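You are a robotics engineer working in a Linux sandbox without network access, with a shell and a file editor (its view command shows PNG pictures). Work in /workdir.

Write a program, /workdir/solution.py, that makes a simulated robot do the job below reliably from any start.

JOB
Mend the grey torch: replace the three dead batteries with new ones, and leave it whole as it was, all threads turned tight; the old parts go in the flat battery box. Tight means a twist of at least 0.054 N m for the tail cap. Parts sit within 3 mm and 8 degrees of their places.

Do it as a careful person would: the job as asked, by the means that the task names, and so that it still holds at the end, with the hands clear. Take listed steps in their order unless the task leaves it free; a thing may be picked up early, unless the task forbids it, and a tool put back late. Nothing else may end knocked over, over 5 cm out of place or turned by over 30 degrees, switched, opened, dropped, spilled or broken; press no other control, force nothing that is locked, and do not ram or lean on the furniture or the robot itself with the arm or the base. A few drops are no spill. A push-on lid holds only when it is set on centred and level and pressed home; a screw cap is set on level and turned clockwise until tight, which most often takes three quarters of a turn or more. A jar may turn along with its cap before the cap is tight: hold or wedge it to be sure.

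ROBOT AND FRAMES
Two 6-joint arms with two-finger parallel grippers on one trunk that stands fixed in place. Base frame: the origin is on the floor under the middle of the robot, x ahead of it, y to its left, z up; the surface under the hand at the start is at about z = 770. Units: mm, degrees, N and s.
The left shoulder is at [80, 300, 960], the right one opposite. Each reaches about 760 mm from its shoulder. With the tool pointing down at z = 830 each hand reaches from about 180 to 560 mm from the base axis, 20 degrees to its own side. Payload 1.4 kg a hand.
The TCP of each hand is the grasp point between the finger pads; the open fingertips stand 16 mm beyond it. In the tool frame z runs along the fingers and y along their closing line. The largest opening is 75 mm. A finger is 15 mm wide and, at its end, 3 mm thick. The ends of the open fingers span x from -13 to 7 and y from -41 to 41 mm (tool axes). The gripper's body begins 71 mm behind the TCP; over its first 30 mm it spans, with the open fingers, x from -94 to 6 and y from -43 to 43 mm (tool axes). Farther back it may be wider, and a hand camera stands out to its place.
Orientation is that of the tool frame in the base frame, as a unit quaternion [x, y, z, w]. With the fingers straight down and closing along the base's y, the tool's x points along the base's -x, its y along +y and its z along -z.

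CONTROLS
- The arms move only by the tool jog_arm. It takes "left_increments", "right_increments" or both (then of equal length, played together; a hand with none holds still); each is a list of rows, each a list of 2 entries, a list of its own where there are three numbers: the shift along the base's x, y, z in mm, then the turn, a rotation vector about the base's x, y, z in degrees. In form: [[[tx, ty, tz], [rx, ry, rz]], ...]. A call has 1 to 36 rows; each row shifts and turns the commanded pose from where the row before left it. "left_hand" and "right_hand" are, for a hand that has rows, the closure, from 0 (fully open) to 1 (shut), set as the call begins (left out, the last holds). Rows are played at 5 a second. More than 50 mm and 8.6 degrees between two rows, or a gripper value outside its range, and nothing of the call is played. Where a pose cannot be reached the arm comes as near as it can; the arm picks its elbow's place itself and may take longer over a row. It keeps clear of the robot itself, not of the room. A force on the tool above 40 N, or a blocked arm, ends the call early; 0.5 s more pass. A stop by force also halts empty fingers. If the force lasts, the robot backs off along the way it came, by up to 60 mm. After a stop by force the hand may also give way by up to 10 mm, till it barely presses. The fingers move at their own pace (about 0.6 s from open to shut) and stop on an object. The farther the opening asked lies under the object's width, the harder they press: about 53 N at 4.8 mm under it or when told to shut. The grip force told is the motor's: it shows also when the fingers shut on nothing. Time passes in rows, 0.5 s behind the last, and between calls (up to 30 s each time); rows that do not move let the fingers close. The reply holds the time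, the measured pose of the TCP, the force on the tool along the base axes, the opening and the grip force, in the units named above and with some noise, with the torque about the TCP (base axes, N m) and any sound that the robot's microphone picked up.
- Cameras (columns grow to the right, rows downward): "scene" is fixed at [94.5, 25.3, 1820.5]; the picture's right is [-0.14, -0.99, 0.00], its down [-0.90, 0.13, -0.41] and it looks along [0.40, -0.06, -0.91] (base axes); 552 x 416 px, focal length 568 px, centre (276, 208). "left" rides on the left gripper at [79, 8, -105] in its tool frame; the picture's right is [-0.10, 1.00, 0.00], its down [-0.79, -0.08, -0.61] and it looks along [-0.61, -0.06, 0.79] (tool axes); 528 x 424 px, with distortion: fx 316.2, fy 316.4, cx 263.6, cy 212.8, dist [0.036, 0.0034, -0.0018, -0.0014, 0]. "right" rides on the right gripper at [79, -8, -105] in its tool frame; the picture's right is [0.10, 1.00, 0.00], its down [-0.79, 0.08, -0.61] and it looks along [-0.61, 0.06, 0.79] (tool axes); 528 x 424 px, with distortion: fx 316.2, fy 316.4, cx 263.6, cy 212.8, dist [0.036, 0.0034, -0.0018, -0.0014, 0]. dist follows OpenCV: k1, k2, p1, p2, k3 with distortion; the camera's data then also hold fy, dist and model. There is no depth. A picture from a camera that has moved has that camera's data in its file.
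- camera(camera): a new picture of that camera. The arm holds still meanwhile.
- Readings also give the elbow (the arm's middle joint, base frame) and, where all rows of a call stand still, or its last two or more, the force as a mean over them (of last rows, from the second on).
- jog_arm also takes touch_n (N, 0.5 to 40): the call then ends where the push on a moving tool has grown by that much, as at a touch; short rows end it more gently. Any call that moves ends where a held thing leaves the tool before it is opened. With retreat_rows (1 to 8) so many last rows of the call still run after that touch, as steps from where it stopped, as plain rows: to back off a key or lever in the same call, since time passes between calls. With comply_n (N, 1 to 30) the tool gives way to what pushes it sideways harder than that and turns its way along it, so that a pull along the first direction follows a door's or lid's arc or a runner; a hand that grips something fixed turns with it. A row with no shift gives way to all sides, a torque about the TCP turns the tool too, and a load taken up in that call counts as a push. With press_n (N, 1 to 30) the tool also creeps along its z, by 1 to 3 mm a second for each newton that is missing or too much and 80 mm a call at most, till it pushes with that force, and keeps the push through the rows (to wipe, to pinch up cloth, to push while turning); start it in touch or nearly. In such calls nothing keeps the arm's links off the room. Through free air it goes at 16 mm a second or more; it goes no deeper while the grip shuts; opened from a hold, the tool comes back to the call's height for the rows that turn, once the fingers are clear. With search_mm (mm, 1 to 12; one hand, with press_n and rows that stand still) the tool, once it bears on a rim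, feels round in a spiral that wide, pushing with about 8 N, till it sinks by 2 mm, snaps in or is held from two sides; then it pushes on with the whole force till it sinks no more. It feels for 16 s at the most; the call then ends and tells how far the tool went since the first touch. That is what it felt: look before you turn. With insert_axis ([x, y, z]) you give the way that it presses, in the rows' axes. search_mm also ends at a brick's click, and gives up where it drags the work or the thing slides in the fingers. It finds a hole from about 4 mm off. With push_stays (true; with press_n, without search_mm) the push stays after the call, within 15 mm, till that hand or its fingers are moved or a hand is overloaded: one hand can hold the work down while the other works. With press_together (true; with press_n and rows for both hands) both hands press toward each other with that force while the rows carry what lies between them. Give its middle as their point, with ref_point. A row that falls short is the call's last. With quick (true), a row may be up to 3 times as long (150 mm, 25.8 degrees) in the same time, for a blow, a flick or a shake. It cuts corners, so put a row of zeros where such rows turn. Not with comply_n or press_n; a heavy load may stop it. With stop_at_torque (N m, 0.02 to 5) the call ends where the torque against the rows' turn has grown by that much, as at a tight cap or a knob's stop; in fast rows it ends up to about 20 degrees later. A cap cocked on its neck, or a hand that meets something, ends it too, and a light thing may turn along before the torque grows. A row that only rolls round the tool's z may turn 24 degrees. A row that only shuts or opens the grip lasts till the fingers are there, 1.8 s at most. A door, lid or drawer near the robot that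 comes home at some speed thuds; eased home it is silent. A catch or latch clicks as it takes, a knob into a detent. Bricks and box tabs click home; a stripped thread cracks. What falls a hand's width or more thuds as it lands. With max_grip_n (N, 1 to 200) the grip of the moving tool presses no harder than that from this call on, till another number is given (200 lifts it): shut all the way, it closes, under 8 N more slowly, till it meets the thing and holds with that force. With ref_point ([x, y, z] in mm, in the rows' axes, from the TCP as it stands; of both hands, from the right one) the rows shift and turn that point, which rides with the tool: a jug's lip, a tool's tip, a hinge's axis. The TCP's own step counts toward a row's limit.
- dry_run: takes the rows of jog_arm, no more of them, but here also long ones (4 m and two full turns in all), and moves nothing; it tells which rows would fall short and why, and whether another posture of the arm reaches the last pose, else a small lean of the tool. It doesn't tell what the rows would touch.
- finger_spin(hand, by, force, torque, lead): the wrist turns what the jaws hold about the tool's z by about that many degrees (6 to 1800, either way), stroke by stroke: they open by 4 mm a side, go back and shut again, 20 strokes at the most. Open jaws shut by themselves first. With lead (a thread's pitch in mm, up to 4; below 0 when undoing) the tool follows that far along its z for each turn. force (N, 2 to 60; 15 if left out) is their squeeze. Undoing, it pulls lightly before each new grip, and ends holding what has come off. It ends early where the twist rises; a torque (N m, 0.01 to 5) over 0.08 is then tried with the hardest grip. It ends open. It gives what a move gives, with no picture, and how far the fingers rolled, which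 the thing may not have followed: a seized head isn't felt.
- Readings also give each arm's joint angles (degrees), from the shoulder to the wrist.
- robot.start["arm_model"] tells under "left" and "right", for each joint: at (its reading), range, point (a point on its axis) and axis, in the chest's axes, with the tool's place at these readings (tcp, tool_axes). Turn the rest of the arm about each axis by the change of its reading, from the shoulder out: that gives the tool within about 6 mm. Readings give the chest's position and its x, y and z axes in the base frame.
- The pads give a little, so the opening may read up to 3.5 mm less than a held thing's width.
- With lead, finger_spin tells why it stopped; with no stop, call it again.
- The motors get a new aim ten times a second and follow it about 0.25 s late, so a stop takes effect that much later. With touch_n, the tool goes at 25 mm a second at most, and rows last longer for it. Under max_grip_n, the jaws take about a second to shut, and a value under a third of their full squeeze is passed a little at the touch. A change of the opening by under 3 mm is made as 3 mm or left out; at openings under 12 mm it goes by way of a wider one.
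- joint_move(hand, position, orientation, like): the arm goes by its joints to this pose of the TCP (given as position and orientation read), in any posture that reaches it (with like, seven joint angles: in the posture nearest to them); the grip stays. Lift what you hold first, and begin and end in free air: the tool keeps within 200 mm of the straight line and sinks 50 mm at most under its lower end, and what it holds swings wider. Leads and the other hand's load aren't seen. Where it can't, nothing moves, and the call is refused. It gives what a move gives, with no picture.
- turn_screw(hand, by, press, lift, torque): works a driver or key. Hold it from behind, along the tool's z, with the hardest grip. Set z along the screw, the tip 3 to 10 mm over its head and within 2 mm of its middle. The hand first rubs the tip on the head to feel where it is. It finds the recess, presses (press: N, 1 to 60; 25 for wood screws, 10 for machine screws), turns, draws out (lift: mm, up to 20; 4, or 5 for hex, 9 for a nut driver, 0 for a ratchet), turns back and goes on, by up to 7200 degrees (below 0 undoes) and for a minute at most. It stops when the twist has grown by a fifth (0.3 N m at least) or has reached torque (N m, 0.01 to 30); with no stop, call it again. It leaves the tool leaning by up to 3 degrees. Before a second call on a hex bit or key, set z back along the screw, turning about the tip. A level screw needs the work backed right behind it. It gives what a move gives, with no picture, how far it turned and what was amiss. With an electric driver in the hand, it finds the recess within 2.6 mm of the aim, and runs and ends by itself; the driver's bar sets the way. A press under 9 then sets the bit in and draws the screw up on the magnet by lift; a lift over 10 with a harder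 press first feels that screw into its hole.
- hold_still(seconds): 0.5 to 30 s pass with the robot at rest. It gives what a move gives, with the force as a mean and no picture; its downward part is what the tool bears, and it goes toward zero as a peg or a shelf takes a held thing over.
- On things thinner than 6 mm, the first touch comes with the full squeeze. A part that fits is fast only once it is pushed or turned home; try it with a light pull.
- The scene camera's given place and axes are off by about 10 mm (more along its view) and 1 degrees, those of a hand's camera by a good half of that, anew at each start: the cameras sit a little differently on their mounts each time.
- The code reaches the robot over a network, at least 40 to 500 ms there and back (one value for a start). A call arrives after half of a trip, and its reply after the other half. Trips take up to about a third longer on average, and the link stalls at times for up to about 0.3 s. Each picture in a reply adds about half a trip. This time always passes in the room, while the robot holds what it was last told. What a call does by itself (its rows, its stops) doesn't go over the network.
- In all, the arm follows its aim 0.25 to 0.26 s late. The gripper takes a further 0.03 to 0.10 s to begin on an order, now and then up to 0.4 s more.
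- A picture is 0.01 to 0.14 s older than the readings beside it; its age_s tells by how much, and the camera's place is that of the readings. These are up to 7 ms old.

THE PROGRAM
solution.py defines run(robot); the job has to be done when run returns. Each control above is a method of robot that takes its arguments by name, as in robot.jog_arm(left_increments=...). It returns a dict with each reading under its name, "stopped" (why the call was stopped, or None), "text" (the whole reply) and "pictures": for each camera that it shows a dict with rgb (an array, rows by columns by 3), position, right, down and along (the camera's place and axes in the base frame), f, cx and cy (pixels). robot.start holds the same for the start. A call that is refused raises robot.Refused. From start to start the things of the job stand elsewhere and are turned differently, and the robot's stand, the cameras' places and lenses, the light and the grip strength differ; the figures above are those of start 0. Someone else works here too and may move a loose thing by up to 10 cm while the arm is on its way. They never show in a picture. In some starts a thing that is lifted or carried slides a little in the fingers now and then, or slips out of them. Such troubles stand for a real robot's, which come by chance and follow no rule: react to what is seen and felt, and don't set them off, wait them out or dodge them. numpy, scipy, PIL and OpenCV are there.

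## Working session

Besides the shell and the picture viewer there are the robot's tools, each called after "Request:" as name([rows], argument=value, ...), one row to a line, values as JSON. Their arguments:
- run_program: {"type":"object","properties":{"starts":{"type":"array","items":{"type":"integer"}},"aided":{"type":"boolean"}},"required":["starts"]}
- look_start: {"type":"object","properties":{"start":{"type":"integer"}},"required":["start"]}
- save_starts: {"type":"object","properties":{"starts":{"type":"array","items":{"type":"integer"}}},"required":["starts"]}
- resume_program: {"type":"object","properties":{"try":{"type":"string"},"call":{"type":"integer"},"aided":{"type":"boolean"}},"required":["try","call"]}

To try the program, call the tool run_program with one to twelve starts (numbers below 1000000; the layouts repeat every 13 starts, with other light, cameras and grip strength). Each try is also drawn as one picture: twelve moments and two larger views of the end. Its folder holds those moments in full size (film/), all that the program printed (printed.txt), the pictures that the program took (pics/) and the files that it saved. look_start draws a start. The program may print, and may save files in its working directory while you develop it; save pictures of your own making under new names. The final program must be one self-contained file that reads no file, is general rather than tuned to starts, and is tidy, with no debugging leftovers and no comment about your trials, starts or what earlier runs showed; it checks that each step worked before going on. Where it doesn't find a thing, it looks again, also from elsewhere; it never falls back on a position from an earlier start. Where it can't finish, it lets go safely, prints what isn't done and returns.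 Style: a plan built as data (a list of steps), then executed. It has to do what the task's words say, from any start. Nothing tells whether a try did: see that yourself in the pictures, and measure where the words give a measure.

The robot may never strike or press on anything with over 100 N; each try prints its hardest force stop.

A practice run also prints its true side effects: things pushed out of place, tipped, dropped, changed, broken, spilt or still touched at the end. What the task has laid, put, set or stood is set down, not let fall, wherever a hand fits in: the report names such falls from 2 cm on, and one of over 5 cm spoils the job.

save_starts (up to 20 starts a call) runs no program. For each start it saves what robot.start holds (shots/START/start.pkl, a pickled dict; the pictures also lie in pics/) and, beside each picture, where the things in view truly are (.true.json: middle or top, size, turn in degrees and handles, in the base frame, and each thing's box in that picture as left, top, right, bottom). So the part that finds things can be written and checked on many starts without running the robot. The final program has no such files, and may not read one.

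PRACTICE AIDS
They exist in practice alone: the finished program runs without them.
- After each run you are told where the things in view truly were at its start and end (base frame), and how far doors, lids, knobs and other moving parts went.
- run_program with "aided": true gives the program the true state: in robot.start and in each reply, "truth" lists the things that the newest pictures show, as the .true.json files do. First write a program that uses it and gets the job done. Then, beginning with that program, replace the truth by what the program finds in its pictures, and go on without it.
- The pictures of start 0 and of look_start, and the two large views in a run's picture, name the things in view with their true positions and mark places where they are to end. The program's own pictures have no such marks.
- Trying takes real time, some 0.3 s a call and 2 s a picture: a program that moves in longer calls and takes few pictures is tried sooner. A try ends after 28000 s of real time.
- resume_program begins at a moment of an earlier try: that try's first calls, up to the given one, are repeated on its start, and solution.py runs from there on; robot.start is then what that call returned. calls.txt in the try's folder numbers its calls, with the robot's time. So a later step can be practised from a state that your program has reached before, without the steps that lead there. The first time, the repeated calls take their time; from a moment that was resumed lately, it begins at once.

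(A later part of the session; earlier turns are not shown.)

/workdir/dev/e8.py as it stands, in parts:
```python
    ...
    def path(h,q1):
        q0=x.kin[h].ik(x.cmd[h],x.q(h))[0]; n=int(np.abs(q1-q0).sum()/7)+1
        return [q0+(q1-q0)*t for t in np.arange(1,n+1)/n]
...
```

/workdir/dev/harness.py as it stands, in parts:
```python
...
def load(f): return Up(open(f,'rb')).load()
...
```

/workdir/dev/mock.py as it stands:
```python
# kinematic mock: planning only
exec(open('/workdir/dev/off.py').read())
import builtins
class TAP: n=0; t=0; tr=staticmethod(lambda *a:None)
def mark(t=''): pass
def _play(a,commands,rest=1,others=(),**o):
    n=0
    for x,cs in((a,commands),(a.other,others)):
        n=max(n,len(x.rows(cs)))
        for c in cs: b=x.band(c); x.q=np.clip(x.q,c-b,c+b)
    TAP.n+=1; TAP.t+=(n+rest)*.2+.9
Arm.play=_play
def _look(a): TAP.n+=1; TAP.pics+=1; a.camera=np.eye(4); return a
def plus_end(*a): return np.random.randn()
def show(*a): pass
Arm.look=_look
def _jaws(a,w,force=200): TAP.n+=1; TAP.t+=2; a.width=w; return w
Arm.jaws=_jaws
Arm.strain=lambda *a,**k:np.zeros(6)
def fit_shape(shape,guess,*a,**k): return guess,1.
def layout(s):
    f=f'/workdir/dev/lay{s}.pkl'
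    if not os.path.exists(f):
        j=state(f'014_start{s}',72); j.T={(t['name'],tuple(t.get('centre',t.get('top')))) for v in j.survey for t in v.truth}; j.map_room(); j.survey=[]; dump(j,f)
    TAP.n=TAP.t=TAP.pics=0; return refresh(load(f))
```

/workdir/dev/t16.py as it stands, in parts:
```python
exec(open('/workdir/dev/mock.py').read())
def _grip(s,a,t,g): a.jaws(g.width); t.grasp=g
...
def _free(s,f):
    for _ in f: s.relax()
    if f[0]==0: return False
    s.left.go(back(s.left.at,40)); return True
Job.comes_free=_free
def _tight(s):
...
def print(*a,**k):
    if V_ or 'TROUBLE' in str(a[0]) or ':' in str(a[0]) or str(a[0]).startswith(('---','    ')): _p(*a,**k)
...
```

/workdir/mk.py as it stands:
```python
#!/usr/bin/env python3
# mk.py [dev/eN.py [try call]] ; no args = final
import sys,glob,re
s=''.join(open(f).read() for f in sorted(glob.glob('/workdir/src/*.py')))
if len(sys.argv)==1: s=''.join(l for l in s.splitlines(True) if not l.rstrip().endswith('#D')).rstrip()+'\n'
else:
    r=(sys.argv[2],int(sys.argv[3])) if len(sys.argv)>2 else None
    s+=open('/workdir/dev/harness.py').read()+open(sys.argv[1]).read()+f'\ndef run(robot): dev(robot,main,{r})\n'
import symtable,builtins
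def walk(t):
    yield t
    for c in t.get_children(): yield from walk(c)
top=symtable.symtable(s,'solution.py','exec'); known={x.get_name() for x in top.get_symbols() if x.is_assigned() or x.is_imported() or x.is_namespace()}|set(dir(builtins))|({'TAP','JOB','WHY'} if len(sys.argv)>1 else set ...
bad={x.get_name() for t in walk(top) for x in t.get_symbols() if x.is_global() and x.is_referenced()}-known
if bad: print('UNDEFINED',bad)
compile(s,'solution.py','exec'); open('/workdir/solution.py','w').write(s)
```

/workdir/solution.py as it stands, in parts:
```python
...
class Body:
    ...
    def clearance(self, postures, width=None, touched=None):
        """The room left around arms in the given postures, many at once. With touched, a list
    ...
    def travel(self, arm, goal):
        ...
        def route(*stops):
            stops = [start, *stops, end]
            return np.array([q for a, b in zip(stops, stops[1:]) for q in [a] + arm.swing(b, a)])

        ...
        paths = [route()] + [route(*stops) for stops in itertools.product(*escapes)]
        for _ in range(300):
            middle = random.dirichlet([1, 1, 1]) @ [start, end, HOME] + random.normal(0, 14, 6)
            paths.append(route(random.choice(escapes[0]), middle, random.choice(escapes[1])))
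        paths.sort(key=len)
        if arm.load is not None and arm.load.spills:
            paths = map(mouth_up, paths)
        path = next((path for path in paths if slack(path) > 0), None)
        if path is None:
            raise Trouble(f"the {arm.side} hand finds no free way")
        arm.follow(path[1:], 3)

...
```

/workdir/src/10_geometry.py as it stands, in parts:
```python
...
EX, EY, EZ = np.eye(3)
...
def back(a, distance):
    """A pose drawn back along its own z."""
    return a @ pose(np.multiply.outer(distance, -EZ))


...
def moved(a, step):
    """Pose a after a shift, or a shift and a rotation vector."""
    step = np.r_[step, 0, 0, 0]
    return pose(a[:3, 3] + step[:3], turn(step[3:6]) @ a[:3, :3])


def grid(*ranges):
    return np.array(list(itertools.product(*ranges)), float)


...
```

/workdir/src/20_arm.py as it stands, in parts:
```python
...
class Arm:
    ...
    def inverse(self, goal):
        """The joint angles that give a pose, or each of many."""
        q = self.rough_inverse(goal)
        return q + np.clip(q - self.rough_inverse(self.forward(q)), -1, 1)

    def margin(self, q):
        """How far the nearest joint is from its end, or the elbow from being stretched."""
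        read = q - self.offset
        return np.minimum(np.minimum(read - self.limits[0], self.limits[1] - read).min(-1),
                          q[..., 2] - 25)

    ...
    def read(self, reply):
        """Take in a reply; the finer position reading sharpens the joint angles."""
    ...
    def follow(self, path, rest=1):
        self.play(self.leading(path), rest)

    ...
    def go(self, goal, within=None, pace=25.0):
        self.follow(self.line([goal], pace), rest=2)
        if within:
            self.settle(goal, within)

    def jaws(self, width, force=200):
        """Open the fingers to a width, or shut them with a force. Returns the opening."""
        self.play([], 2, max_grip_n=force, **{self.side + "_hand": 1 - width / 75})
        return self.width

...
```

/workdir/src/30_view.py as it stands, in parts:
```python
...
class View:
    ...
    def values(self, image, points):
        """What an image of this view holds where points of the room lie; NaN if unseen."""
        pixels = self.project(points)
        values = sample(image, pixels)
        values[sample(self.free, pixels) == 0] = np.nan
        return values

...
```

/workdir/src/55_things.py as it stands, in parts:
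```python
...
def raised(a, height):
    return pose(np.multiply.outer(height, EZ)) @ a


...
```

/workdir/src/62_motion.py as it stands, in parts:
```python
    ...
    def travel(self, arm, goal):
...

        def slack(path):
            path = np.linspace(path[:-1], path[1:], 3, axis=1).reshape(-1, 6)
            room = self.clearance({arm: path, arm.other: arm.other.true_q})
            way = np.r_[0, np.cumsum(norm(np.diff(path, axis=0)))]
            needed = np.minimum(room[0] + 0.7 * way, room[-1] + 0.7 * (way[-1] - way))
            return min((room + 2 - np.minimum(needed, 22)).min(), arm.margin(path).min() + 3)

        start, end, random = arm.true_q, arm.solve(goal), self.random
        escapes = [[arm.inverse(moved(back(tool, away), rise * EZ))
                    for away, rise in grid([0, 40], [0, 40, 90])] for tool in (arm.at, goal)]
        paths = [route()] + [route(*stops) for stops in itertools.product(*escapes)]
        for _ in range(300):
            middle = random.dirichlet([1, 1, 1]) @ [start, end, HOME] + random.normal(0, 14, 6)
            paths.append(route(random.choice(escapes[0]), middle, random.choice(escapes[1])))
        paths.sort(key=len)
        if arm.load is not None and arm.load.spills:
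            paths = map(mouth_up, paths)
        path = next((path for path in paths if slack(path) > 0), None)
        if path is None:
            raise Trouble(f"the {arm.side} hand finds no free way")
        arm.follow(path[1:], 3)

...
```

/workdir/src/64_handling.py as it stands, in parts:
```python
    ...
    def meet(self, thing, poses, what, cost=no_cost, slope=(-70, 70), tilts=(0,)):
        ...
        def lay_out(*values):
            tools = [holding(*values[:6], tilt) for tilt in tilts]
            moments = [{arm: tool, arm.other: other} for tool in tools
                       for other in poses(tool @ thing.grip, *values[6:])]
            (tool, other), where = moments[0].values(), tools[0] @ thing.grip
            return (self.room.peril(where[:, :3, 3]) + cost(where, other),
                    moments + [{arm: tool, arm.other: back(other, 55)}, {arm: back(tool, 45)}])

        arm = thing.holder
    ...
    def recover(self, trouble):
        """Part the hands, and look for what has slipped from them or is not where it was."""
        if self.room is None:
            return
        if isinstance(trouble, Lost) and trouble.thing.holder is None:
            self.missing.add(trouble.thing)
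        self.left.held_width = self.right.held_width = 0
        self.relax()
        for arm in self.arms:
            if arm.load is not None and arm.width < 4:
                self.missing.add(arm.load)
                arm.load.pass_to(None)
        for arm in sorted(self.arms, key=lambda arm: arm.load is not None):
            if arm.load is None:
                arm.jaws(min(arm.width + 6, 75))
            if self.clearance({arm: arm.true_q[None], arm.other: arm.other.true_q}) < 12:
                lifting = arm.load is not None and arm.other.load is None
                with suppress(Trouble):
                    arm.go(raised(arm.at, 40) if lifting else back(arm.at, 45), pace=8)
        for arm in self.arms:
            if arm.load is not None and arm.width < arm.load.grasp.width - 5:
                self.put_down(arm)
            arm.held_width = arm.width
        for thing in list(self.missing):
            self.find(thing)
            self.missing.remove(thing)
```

```bash
cd /workdir && for d in runs/014_*; do echo $d $(stat -c '%y' $d/solution.py | cut -c12-19) $(stat -c '%y' $d/views.pkl 2>/dev/null| cut -c12-19); done; cat src/40_calibrate.py; python3 - <<'E'
import sys; sys.path.insert(0,'/workdir/dev'); from ed import *
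sub('62','''        if path is None:
''','''        if path is None:
            print("    way", start.round(), end.round(), self.clearance({arm: route(), arm.other: arm.other.true_q}).round())  #D
''')
E
export OMP_NUM_THREADS=1; V=1 timeout 500 python3 dev/t16.py 5 10 2>&1 | grep -B3 "^    way" | cut -c1-220
```

```text
runs/014_start0 10:31:54 10:38:57
runs/014_start1 10:31:51 10:38:56
runs/014_start10 10:31:58 10:38:58
runs/014_start11 10:31:24 10:38:54
runs/014_start2 10:30:52 10:37:55
runs/014_start3 10:31:26 10:38:42
runs/014_start4 10:30:52 10:37:52
runs/014_start5 10:31:51 10:39:00
runs/014_start6 10:31:22 10:38:19
runs/014_start7 10:31:18 10:38:31
runs/014_start8 10:30:52
runs/014_start9 10:30:52 10:37:49
# ---------------------------------------------------------------- calibration

def finger_edges(view, mount):
    """Pixels along the fingers' outline, and the outward normals there."""
    pixels, normals = [], []
    for side in (-1, 1):
        corners = (FINGER + EY * view.width / 2) * [1, side, 1]
        for a, b, count in zip(corners, corners[1:], (8, 8, 5, 2, 10, 10)):
            line = view.project(np.linspace(a, b, count + 2), mount)
            pixels.append(line[1:-1])
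            normals.append(unit(line[2:] - line[:-2])[:, ::-1] * [side, -side])
    return np.vstack(pixels), np.vstack(normals)


def fit_mount(arm, views):
    """Where the camera sits on the hand, from the dark fingers before a plain ground.

    Returns the mount and the outline's misfit in pixels."""
    def contrast(view, pixels, normals, reach):
        grey = greys[view]
        return sample(grey, pixels + reach * normals) - sample(grey, pixels - reach * normals)

    def rough(shift):
        mount = moved(arm.read_mount, shift)
        return sum(np.tanh(contrast(v, *finger_edges(v, mount), 5) / 20).sum() for v in views)

    def misfit(change):
        mount = moved(arm.read_mount, change)
        return np.concatenate([((finger_edges(v, mount)[0] - seen) * normals).sum(1)
                               for v, seen, normals in edges] + [change / [8, 8, 8, 0.8, 0.8, 0.8]])

    greys = {view: np.exp(view.tone).mean(2) for view in views}
    change = np.r_[max(grid(*[range(-18, 19, 3)] * 3), key=rough), 0, 0, 0]
    for reach in (10, 5, 2, 2):
        edges, steps = [], np.arange(-reach, reach + 0.01, 0.1)
        for view in views:
            pixels, normals = finger_edges(view, moved(arm.read_mount, change))
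            across = pixels[:, None] + steps[:, None] * normals[:, None]
            rise = gaussian_filter1d(contrast(view, across, normals[:, None], 1), 5)
            edges.append((view, pixels + steps[rise.argmax(1), None] * normals, normals))
        fit = least_squares(misfit, change, loss="soft_l1", max_nfev=10)
        change = fit.x
    return moved(arm.read_mount, change), np.percentile(np.abs(fit.fun), 80)


def features(view):
    grey = (255 * (cv2.cvtColor(view.rgb, cv2.COLOR_RGB2GRAY) / 255) ** 0.7).astype(np.uint8)
    mask = cv2.erode(view.free, np.ones((15, 15)))
    sift = cv2.SIFT_create(900, contrastThreshold=0.025, enable_precise_upscale=True)
    points, marks = sift.detectAndCompute(grey, mask)
    if len(points) < 10:
        return np.zeros((0, 2)), None
    return np.array([p.pt for p in points]), np.sqrt(marks / marks.sum(1, keepdims=True))


def tracks(views):
    """Spots seen in three views or more: view index, spot index and image-plane point."""
    found = [features(view) for view in views]
    flat = [v.flatten(p) if len(p) else p for v, (p, _) in zip(views, found)]
    first = np.cumsum([0] + [len(p) for p in flat])
    links = []
    for i, j in itertools.combinations(np.flatnonzero(np.diff(first)), 2):
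        alike = found[i][1] @ found[j][1].T
        a, b = np.arange(len(alike)), alike.argmax(1)
        second, best = np.partition(alike, -2)[:, -2:].T
        base = views[i].camera[:3, 3] - views[j].camera[:3, 3]
        skew = np.cross(views[i].rays(found[i][0]), views[j].rays(found[j][0])[b]) @ unit(base)
        good = ((alike.argmax(0)[b] == a) & (1 - best < 0.6 * (1 - second))
                & (np.abs(skew) < 0.15 + 25 / (norm(base) + 1)))
        a, b = a[good], b[good]
        if len(a) >= 14:
            fits = cv2.findEssentialMat(flat[i][a], flat[j][b], np.eye(3), cv2.USAC_DEFAULT, 0.99,
                                        1 / views[i].focal[0])[1]
            if fits is not None and fits.sum() >= 12:
                a, b = a[fits[:, 0] > 0], b[fits[:, 0] > 0]
                links += zip(-best[a], a + first[i], b + first[j])
    owner = np.repeat(np.arange(len(views)), np.diff(first))
    label = np.arange(len(owner))
    members = [{view: k} for k, view in enumerate(owner)]
    for _, a, b in sorted(links):
        kept, joined = members[label[a]], members[label[b]]
        if kept.keys().isdisjoint(joined):
            label[list(joined.values())] = label[a]
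            kept.update(joined)
    good = np.bincount(label)[label] >= 3
    return owner[good], np.unique(label[good], return_inverse=True)[1], np.vstack(flat)[good]


class Bundle:
    """Spots of the room that several views share, as a measure of the cameras' poses."""

    def __init__(self, views):
        self.view, self.spot, self.flat = tracks(views)
        if len(self.view) < 300:
            raise Trouble("too little is seen to calibrate the arms")
        self.focal, self.count = views[0].focal[0], self.spot.max() + 1
        cameras = np.array([view.camera for view in views])[self.view]
        rays = unit(np.einsum("nij,nj->ni", cameras[:, :3, :3], np.insert(self.flat, 2, 1, 1)))
        across = np.eye(3) - 0.999 * rays[:, :, None] * rays[:, None]
        guess = (cameras[:, :3, 3] + 350 * rays)[..., None]
        self.places = np.linalg.solve(self.per_spot(across), self.per_spot(across @ guess))[..., 0]

    def per_spot(self, values):
        total = np.zeros((self.count,) + values.shape[1:])
        np.add.at(total, self.spot, values)
        return total

    def improve(self, cameras, blur, solve):
        """One robust Gauss-Newton step; solve(matrix, gradient) gives the cameras' share.

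        Returns the median misfit in pixels."""
        axes, arrow = cameras[self.view, :3, :3], self.places[self.spot] - cameras[self.view, :3, 3]
        local = np.einsum("nji,nj->ni", axes, arrow)
        depth = np.maximum(local[:, 2:], 30)
        miss = self.focal * (self.flat - local[:, :2] / depth)
        weight = (depth > 30) / np.hypot(blur, norm(miss))[:, None]
        slope = np.dstack([np.tile(np.eye(2), (len(miss), 1, 1)), -local[:, :2] / depth])
        by_spot = slope @ axes.transpose(0, 2, 1) * (self.focal * weight / depth)[..., None]
        by_camera = np.dstack([-by_spot, np.radians(np.cross(by_spot, arrow[:, None]))])
        own = np.linalg.inv(self.per_spot(by_spot.transpose(0, 2, 1) @ by_spot) + 1e-5 * np.eye(3))
        own, by_spot, by_camera = (
            sparse.bsr_matrix((blocks, index, np.arange(len(index) + 1)),
                              (len(index) * blocks.shape[1], count * blocks.shape[2])).tocsr()
            for blocks, index, count in ((own, np.arange(self.count), self.count),
                                         (by_spot, self.spot, self.count),
                                         (by_camera, self.view, len(cameras))))
        residual, shared = (miss * weight).ravel(), by_camera.T @ by_spot
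        pull = by_spot.T @ residual
        step = solve((by_camera.T @ by_camera - shared @ own @ shared.T).toarray(),
                     by_camera.T @ residual - shared @ (own @ pull))
        self.places += (own @ (pull - shared.T @ step)).reshape(-1, 3)
        return np.median(norm(miss))


def fit_offsets(arms, views):
    """Adjust both arms' models so that all views agree. Returns the misfit in pixels."""
    bundle, count = Bundle(views), len(views)
    owners = [[arm.side for arm in arms].index(view.side) for view in views]
    spread = [0.4, 0.4, 0.4, 3, 3, 3, 2.4, 2.4, 2.4, 0.23, 0.23, 0.05] * 2
    prior = np.r_[spread, [0.3, 0.3, 0.3, 0.06, 0.06, 0.06] * count] ** -2.0
    state = np.zeros(len(prior))
    chain = np.hstack([np.zeros((6 * count, 24)), np.eye(6 * count)])
    for k, (view, owner) in enumerate(zip(views, owners)):
        arm = arms[owner]
        _, pivots, axes = arm.skeleton(view.q)
        axes, levers = np.vstack([axes, np.eye(3)]), view.camera[:3, 3] - pivots[np.r_[:6, 0, 0, 0]]
        turns = np.vstack([np.radians(np.cross(axes, levers)).T, axes.T])
        turns[:3, :6] -= arm.jacobian(arm.first_q)[1][:3] * WRIST
        chain[6 * k:6 * k + 6, 12 * owner:12 * owner + 12] = np.c_[
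            turns[:, :6], np.eye(6, 3), turns[:, 6:]]

    def solve(matrix, gradient):
        step = np.linalg.solve(chain.T @ matrix @ chain + np.diag(prior),
                               chain.T @ gradient - prior * state)
        state[:] += step
        return chain @ step

    for blur in (30, 20, 10, 10, 5, 5, 3, 2, 1.5, 1, 1, 0.7, 0.6, 0.5, 0.5, 0.5, 0.5):
        cameras = np.array([moved(view.camera, slack)
                            for view, slack in zip(views, state[24:].reshape(-1, 6))])
        bundle.improve(cameras, blur, lambda matrix, gradient: 0 * gradient)
        misfit = bundle.improve(cameras, blur, solve)
        for arm, (offset, seat) in zip(arms, state[:24].reshape(2, 2, 6)):
            arm.adjust(offset, seat)
        for view, owner in zip(views, owners):
            view.locate(arms[owner])
    return misfit


set the tail cap aside 86
  choose take out the carrier [414.59 -58.8  898.77 -92.37   3.92  10.77  67.42   0.82] 2.52
  measure 49 r torch [-0.  0.  0. -0.  0. -0.] 1.0
    way [-27.  24. 106.  49.  90.  88.] [ 75.  42.  84.  15. 151. -38.] [ 39.  35.  36.  39.  47.  49.  48.  48.  47.  47.  47.  48.  49.  50.  48.  35.   8. -18. -43. -52. -58. -57. -53. -39. -23. -25. -18.   4.  19.  3
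--
  TROUBLE 50 ['carry_out', 'take_out_carrier', 'close_in', 'travel']
  choose take out the carrier [430.2  -99.31 942.95 -96.65   4.26  16.23  74.79   0.86] 2.45
  measure 54 r torch [ 0.  0.  0.  0. -0.  0.] 1.0
    way [-27.  24. 106.  49.  90.  88.] [ 76.  44.  80.   1. 154. -53.] [ 39.  35.  34.  37.  44.  49.  49.  49.  50.  52.  52.  54.  54.  48.  34.  28.  30.  34.  19.  -6. -31. -43. -44. -49. -41. -38. -21. -22. -11.   
--
  TROUBLE 55 ['carry_out', 'take_out_carrier', 'close_in', 'travel']
  choose take out the carrier [ 410.55  -90.7   921.7  -101.13    5.46   15.82   74.23    0.31] 2.23
  measure 59 r torch [ 0.  0.  0.  0. -0.  0.] 1.0
    way [-27.  24. 106.  49.  90.  88.] [ 78.  39.  95. -10. 151. -54.] [ 39.  34.  33.  37.  44.  45.  44.  44.  44.  45.  46.  46.  47.  46.  36.  33.  35.  32.   9. -16. -39. -55. -54. -47. -37. -32. -23. -18. -11.   
--
  TROUBLE 60 ['carry_out', 'take_out_carrier', 'close_in', 'travel']
  choose take out the carrier [ 411.66  -88.37  919.47 -102.97    4.79   13.81   71.82    0.66] 2.2
  measure 64 r torch [-0.  0.  0.  0.  0.  0.] 1.0
    way [-27.  24. 106.  49.  90.  88.] [ 77.  37.  96.  -8. 148. -54.] [ 39.  35.  34.  38.  45.  46.  45.  45.  45.  46.  47.  47.  48.  50.  43.  40.  42.  34.  10. -13. -38. -63. -51. -43. -31. -32. -25. -18. -12.   
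--
  TROUBLE 65 ['carry_out', 'take_out_carrier', 'close_in', 'travel']
  choose take out the carrier [407.86 -47.52 913.32 -95.76   3.26  12.16  69.87   1.  ] 2.23
  measure 69 r torch [ 0.  0.  0. -0. -0.  0.] 1.0
    way [-27.  24. 106.  49.  90.  88.] [ 76.  36.  96.   3. 151. -45.] [ 39.  35.  35.  39.  45.  48.  47.  47.  47.  47.  47.  48.  49.  51.  49.  37.  12. -11. -33. -45. -45. -62. -56. -45. -33. -27. -20.  -9.   5.  2
--
  measure 80 r torch [ 0.  0.  0. -0. -0.  0.] 1.0
  choose hand over the carrier [ 396.73  -11.49  850.   -104.89   37.2   -12.98   58.3     0.62] 2.9
  measure 83 l carrier [ 0.  0.  0.  0. -0.  0.] 1.0
    way [ -4.   3. 108.  69.  90.  -4.] [ 68.  55.  72.  72. 163.  70.] [126. 121. 116. 111. 107. 102.  97.  92.  87.  82.  74.  56.  37.  20.   4. -10. -25. -28. -32. -29. -18.  -4.   4.  18.  28.]
```

```bash
cd /workdir && python3 - <<'E'
import sys,re,glob; sys.path.insert(0,'/workdir/dev'); from ed import *
sub('62','''        def slack(path):
''','''        def is_free(path, ample):
''','''            return min((room + 2 - np.minimum(needed, 22)).min(), arm.margin(path).min() + 3)
''','''            return (room + 2 > np.minimum(needed, ample)).all() and arm.margin(path).min() > -3
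''','''moved(back(tool, away), rise * EZ))
                    for away, rise in grid([0, 40], [0, 40, 90])] for tool in (arm.at, goal)]''',
'''moved(back(tool, away), [0, arm.sign * aside, rise]))
                    for away, aside, rise in grid([0, 40], [0, 50], [0, 40, 90])]
                   for tool in (arm.at, goal)]''','''        if arm.load is not None and arm.load.spills:
            paths = map(mouth_up, paths)
        path = next((path for path in paths if slack(path) > 0), None)
''','''        spills = arm.load is not None and arm.load.spills
        path = next((path for ample in (22, 6) for path in (map(mouth_up, paths) if spills else paths)
                     if is_free(path, ample)), None)
''')
sub('20','''    def jaws(self''','''    def back_off(self, distance):
        """Draw the hand straight back, as far as the joints allow."""
        path = self.inverse(back(self.at, np.linspace(0, distance, distance // 8 + 2)))
        self.follow(path[np.minimum.accumulate(self.margin(path)) > -3][1:], 2)

    def jaws(self''')
for f in glob.glob('src/*.py'):
    s=open(f).read(); t=re.sub(r'(\w+)\.go\(back\(\1\.at, (\d+)\)(, pace=\d+)?\)',r'\1.back_off(\2)',s); open(f,'w').write(t)
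sub('64','''            (tool, other), where = moments[0].values(), tools[0] @ thing.grip
''','''            (tool, other), where = moments[0].values(), tools[0] @ thing.grip
            moments += [{arm: each[arm], arm.other: back(each[arm.other], 55)}
                        for each in (moments[0], moments[len(moments) // len(tilts) - 1])]
''','moments + [{arm: tool, arm.other: back(other, 55)}, {arm: back(tool, 45)}])','moments + [{arm: back(tool, 45)}])',
'''                lifting = arm.load is not None and arm.other.load is None
                with suppress(Trouble):
                    arm.go(raised(arm.at, 40) if lifting else back(arm.at, 45), pace=8)
''','''                if arm.load is not None and arm.other.load is None:
                    arm.go(raised(arm.at, 40), pace=8)
                else:
                    arm.back_off(45)
''')
sub('50','''            return False
        away''','''            return False
        views = views[::len(views) // 8 + 1]
        away''')
E
grep -n "back_off\|go(back" src/*.py | cut -c1-120;  python3 dev/t32.py | grep -v '^ '; export OMP_NUM_THREADS=1 OPENBLAS_NUM_THREADS=1; (timeout 560 python3 dev/t16.py 4 5 1 2 3 > /tmp/m1 2>&1 &  timeout 560 python3 dev/t16.py 10 0 6 7 9 11 > /tmp/m2 2>&1; wait); cat /tmp/m1 /tmp/m2 | cut -c1-200 | head -50
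```

```text
src/20_arm.py:269:    def back_off(self, distance):
src/64_handling.py:120:            arm.go(back(goal(), there), 3, pace=10)
src/64_handling.py:130:            arm.back_off(40)
src/64_handling.py:207:        arm.back_off(50)
src/64_handling.py:260:        arm.back_off(45)
src/64_handling.py:308:                    arm.back_off(45)
src/70_job.py:124:                left.back_off(25)
src/70_job.py:139:        left.back_off(30)
src/70_job.py:280:            left.back_off(14)
src/70_job.py:284:            left.go(back(goal, 6), 1.2, pace=5)
src/70_job.py:289:            left.back_off(25)
src/70_job.py:336:        left.back_off(45)
base 104 102 48
state 123 123 48
offs 184 147 57
stand [400.  304.  789.5] 0.7171633078136793
box [ 544.  -124.   809.5] 0.5437303948149349 [ 549.31 -125.63  806.9 ] 0.258397913601416
room 216 155 60
spot 256 168 60
--- 4 228.0
29.0 1123 595 169 torch off [-1.  2.  3.]
--- 5 280.0
28.7 1096 594 169 torch off [-1.  1.  3.]
--- 1 228.0
29.5 1111 590 169 torch off [-0.  1.  3.]
--- 2 176.0
29.0 1137 594 169 torch off [-1.  1.  3.]
--- 3 228.0
28.4 1087 589 169 torch off [-0.  0.  3.]
--- 10 284.0
28.3 1110 591 169 torch off [-1. -1.  3.]
--- 0 324.0
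28.8 1125 596 169 torch off [-1.  1.  3.]
--- 6 228.0
30.8 1127 595 169 torch off [-0.  0.  3.]
--- 7 176.0
29.2 1103 589 169 torch off [-0.  0.  3.]
--- 9 176.0
31.6 1112 589 169 torch off [-1.  0.  3.]
--- 11 176.0
34.2 1112 595 169 torch off [-1.  1.  3.]
```

```bash
cd /workdir
echo 'def main(j): whole(j)' > dev/all.py; ./mk.py dev/all.py
```

```text
(no output)
```

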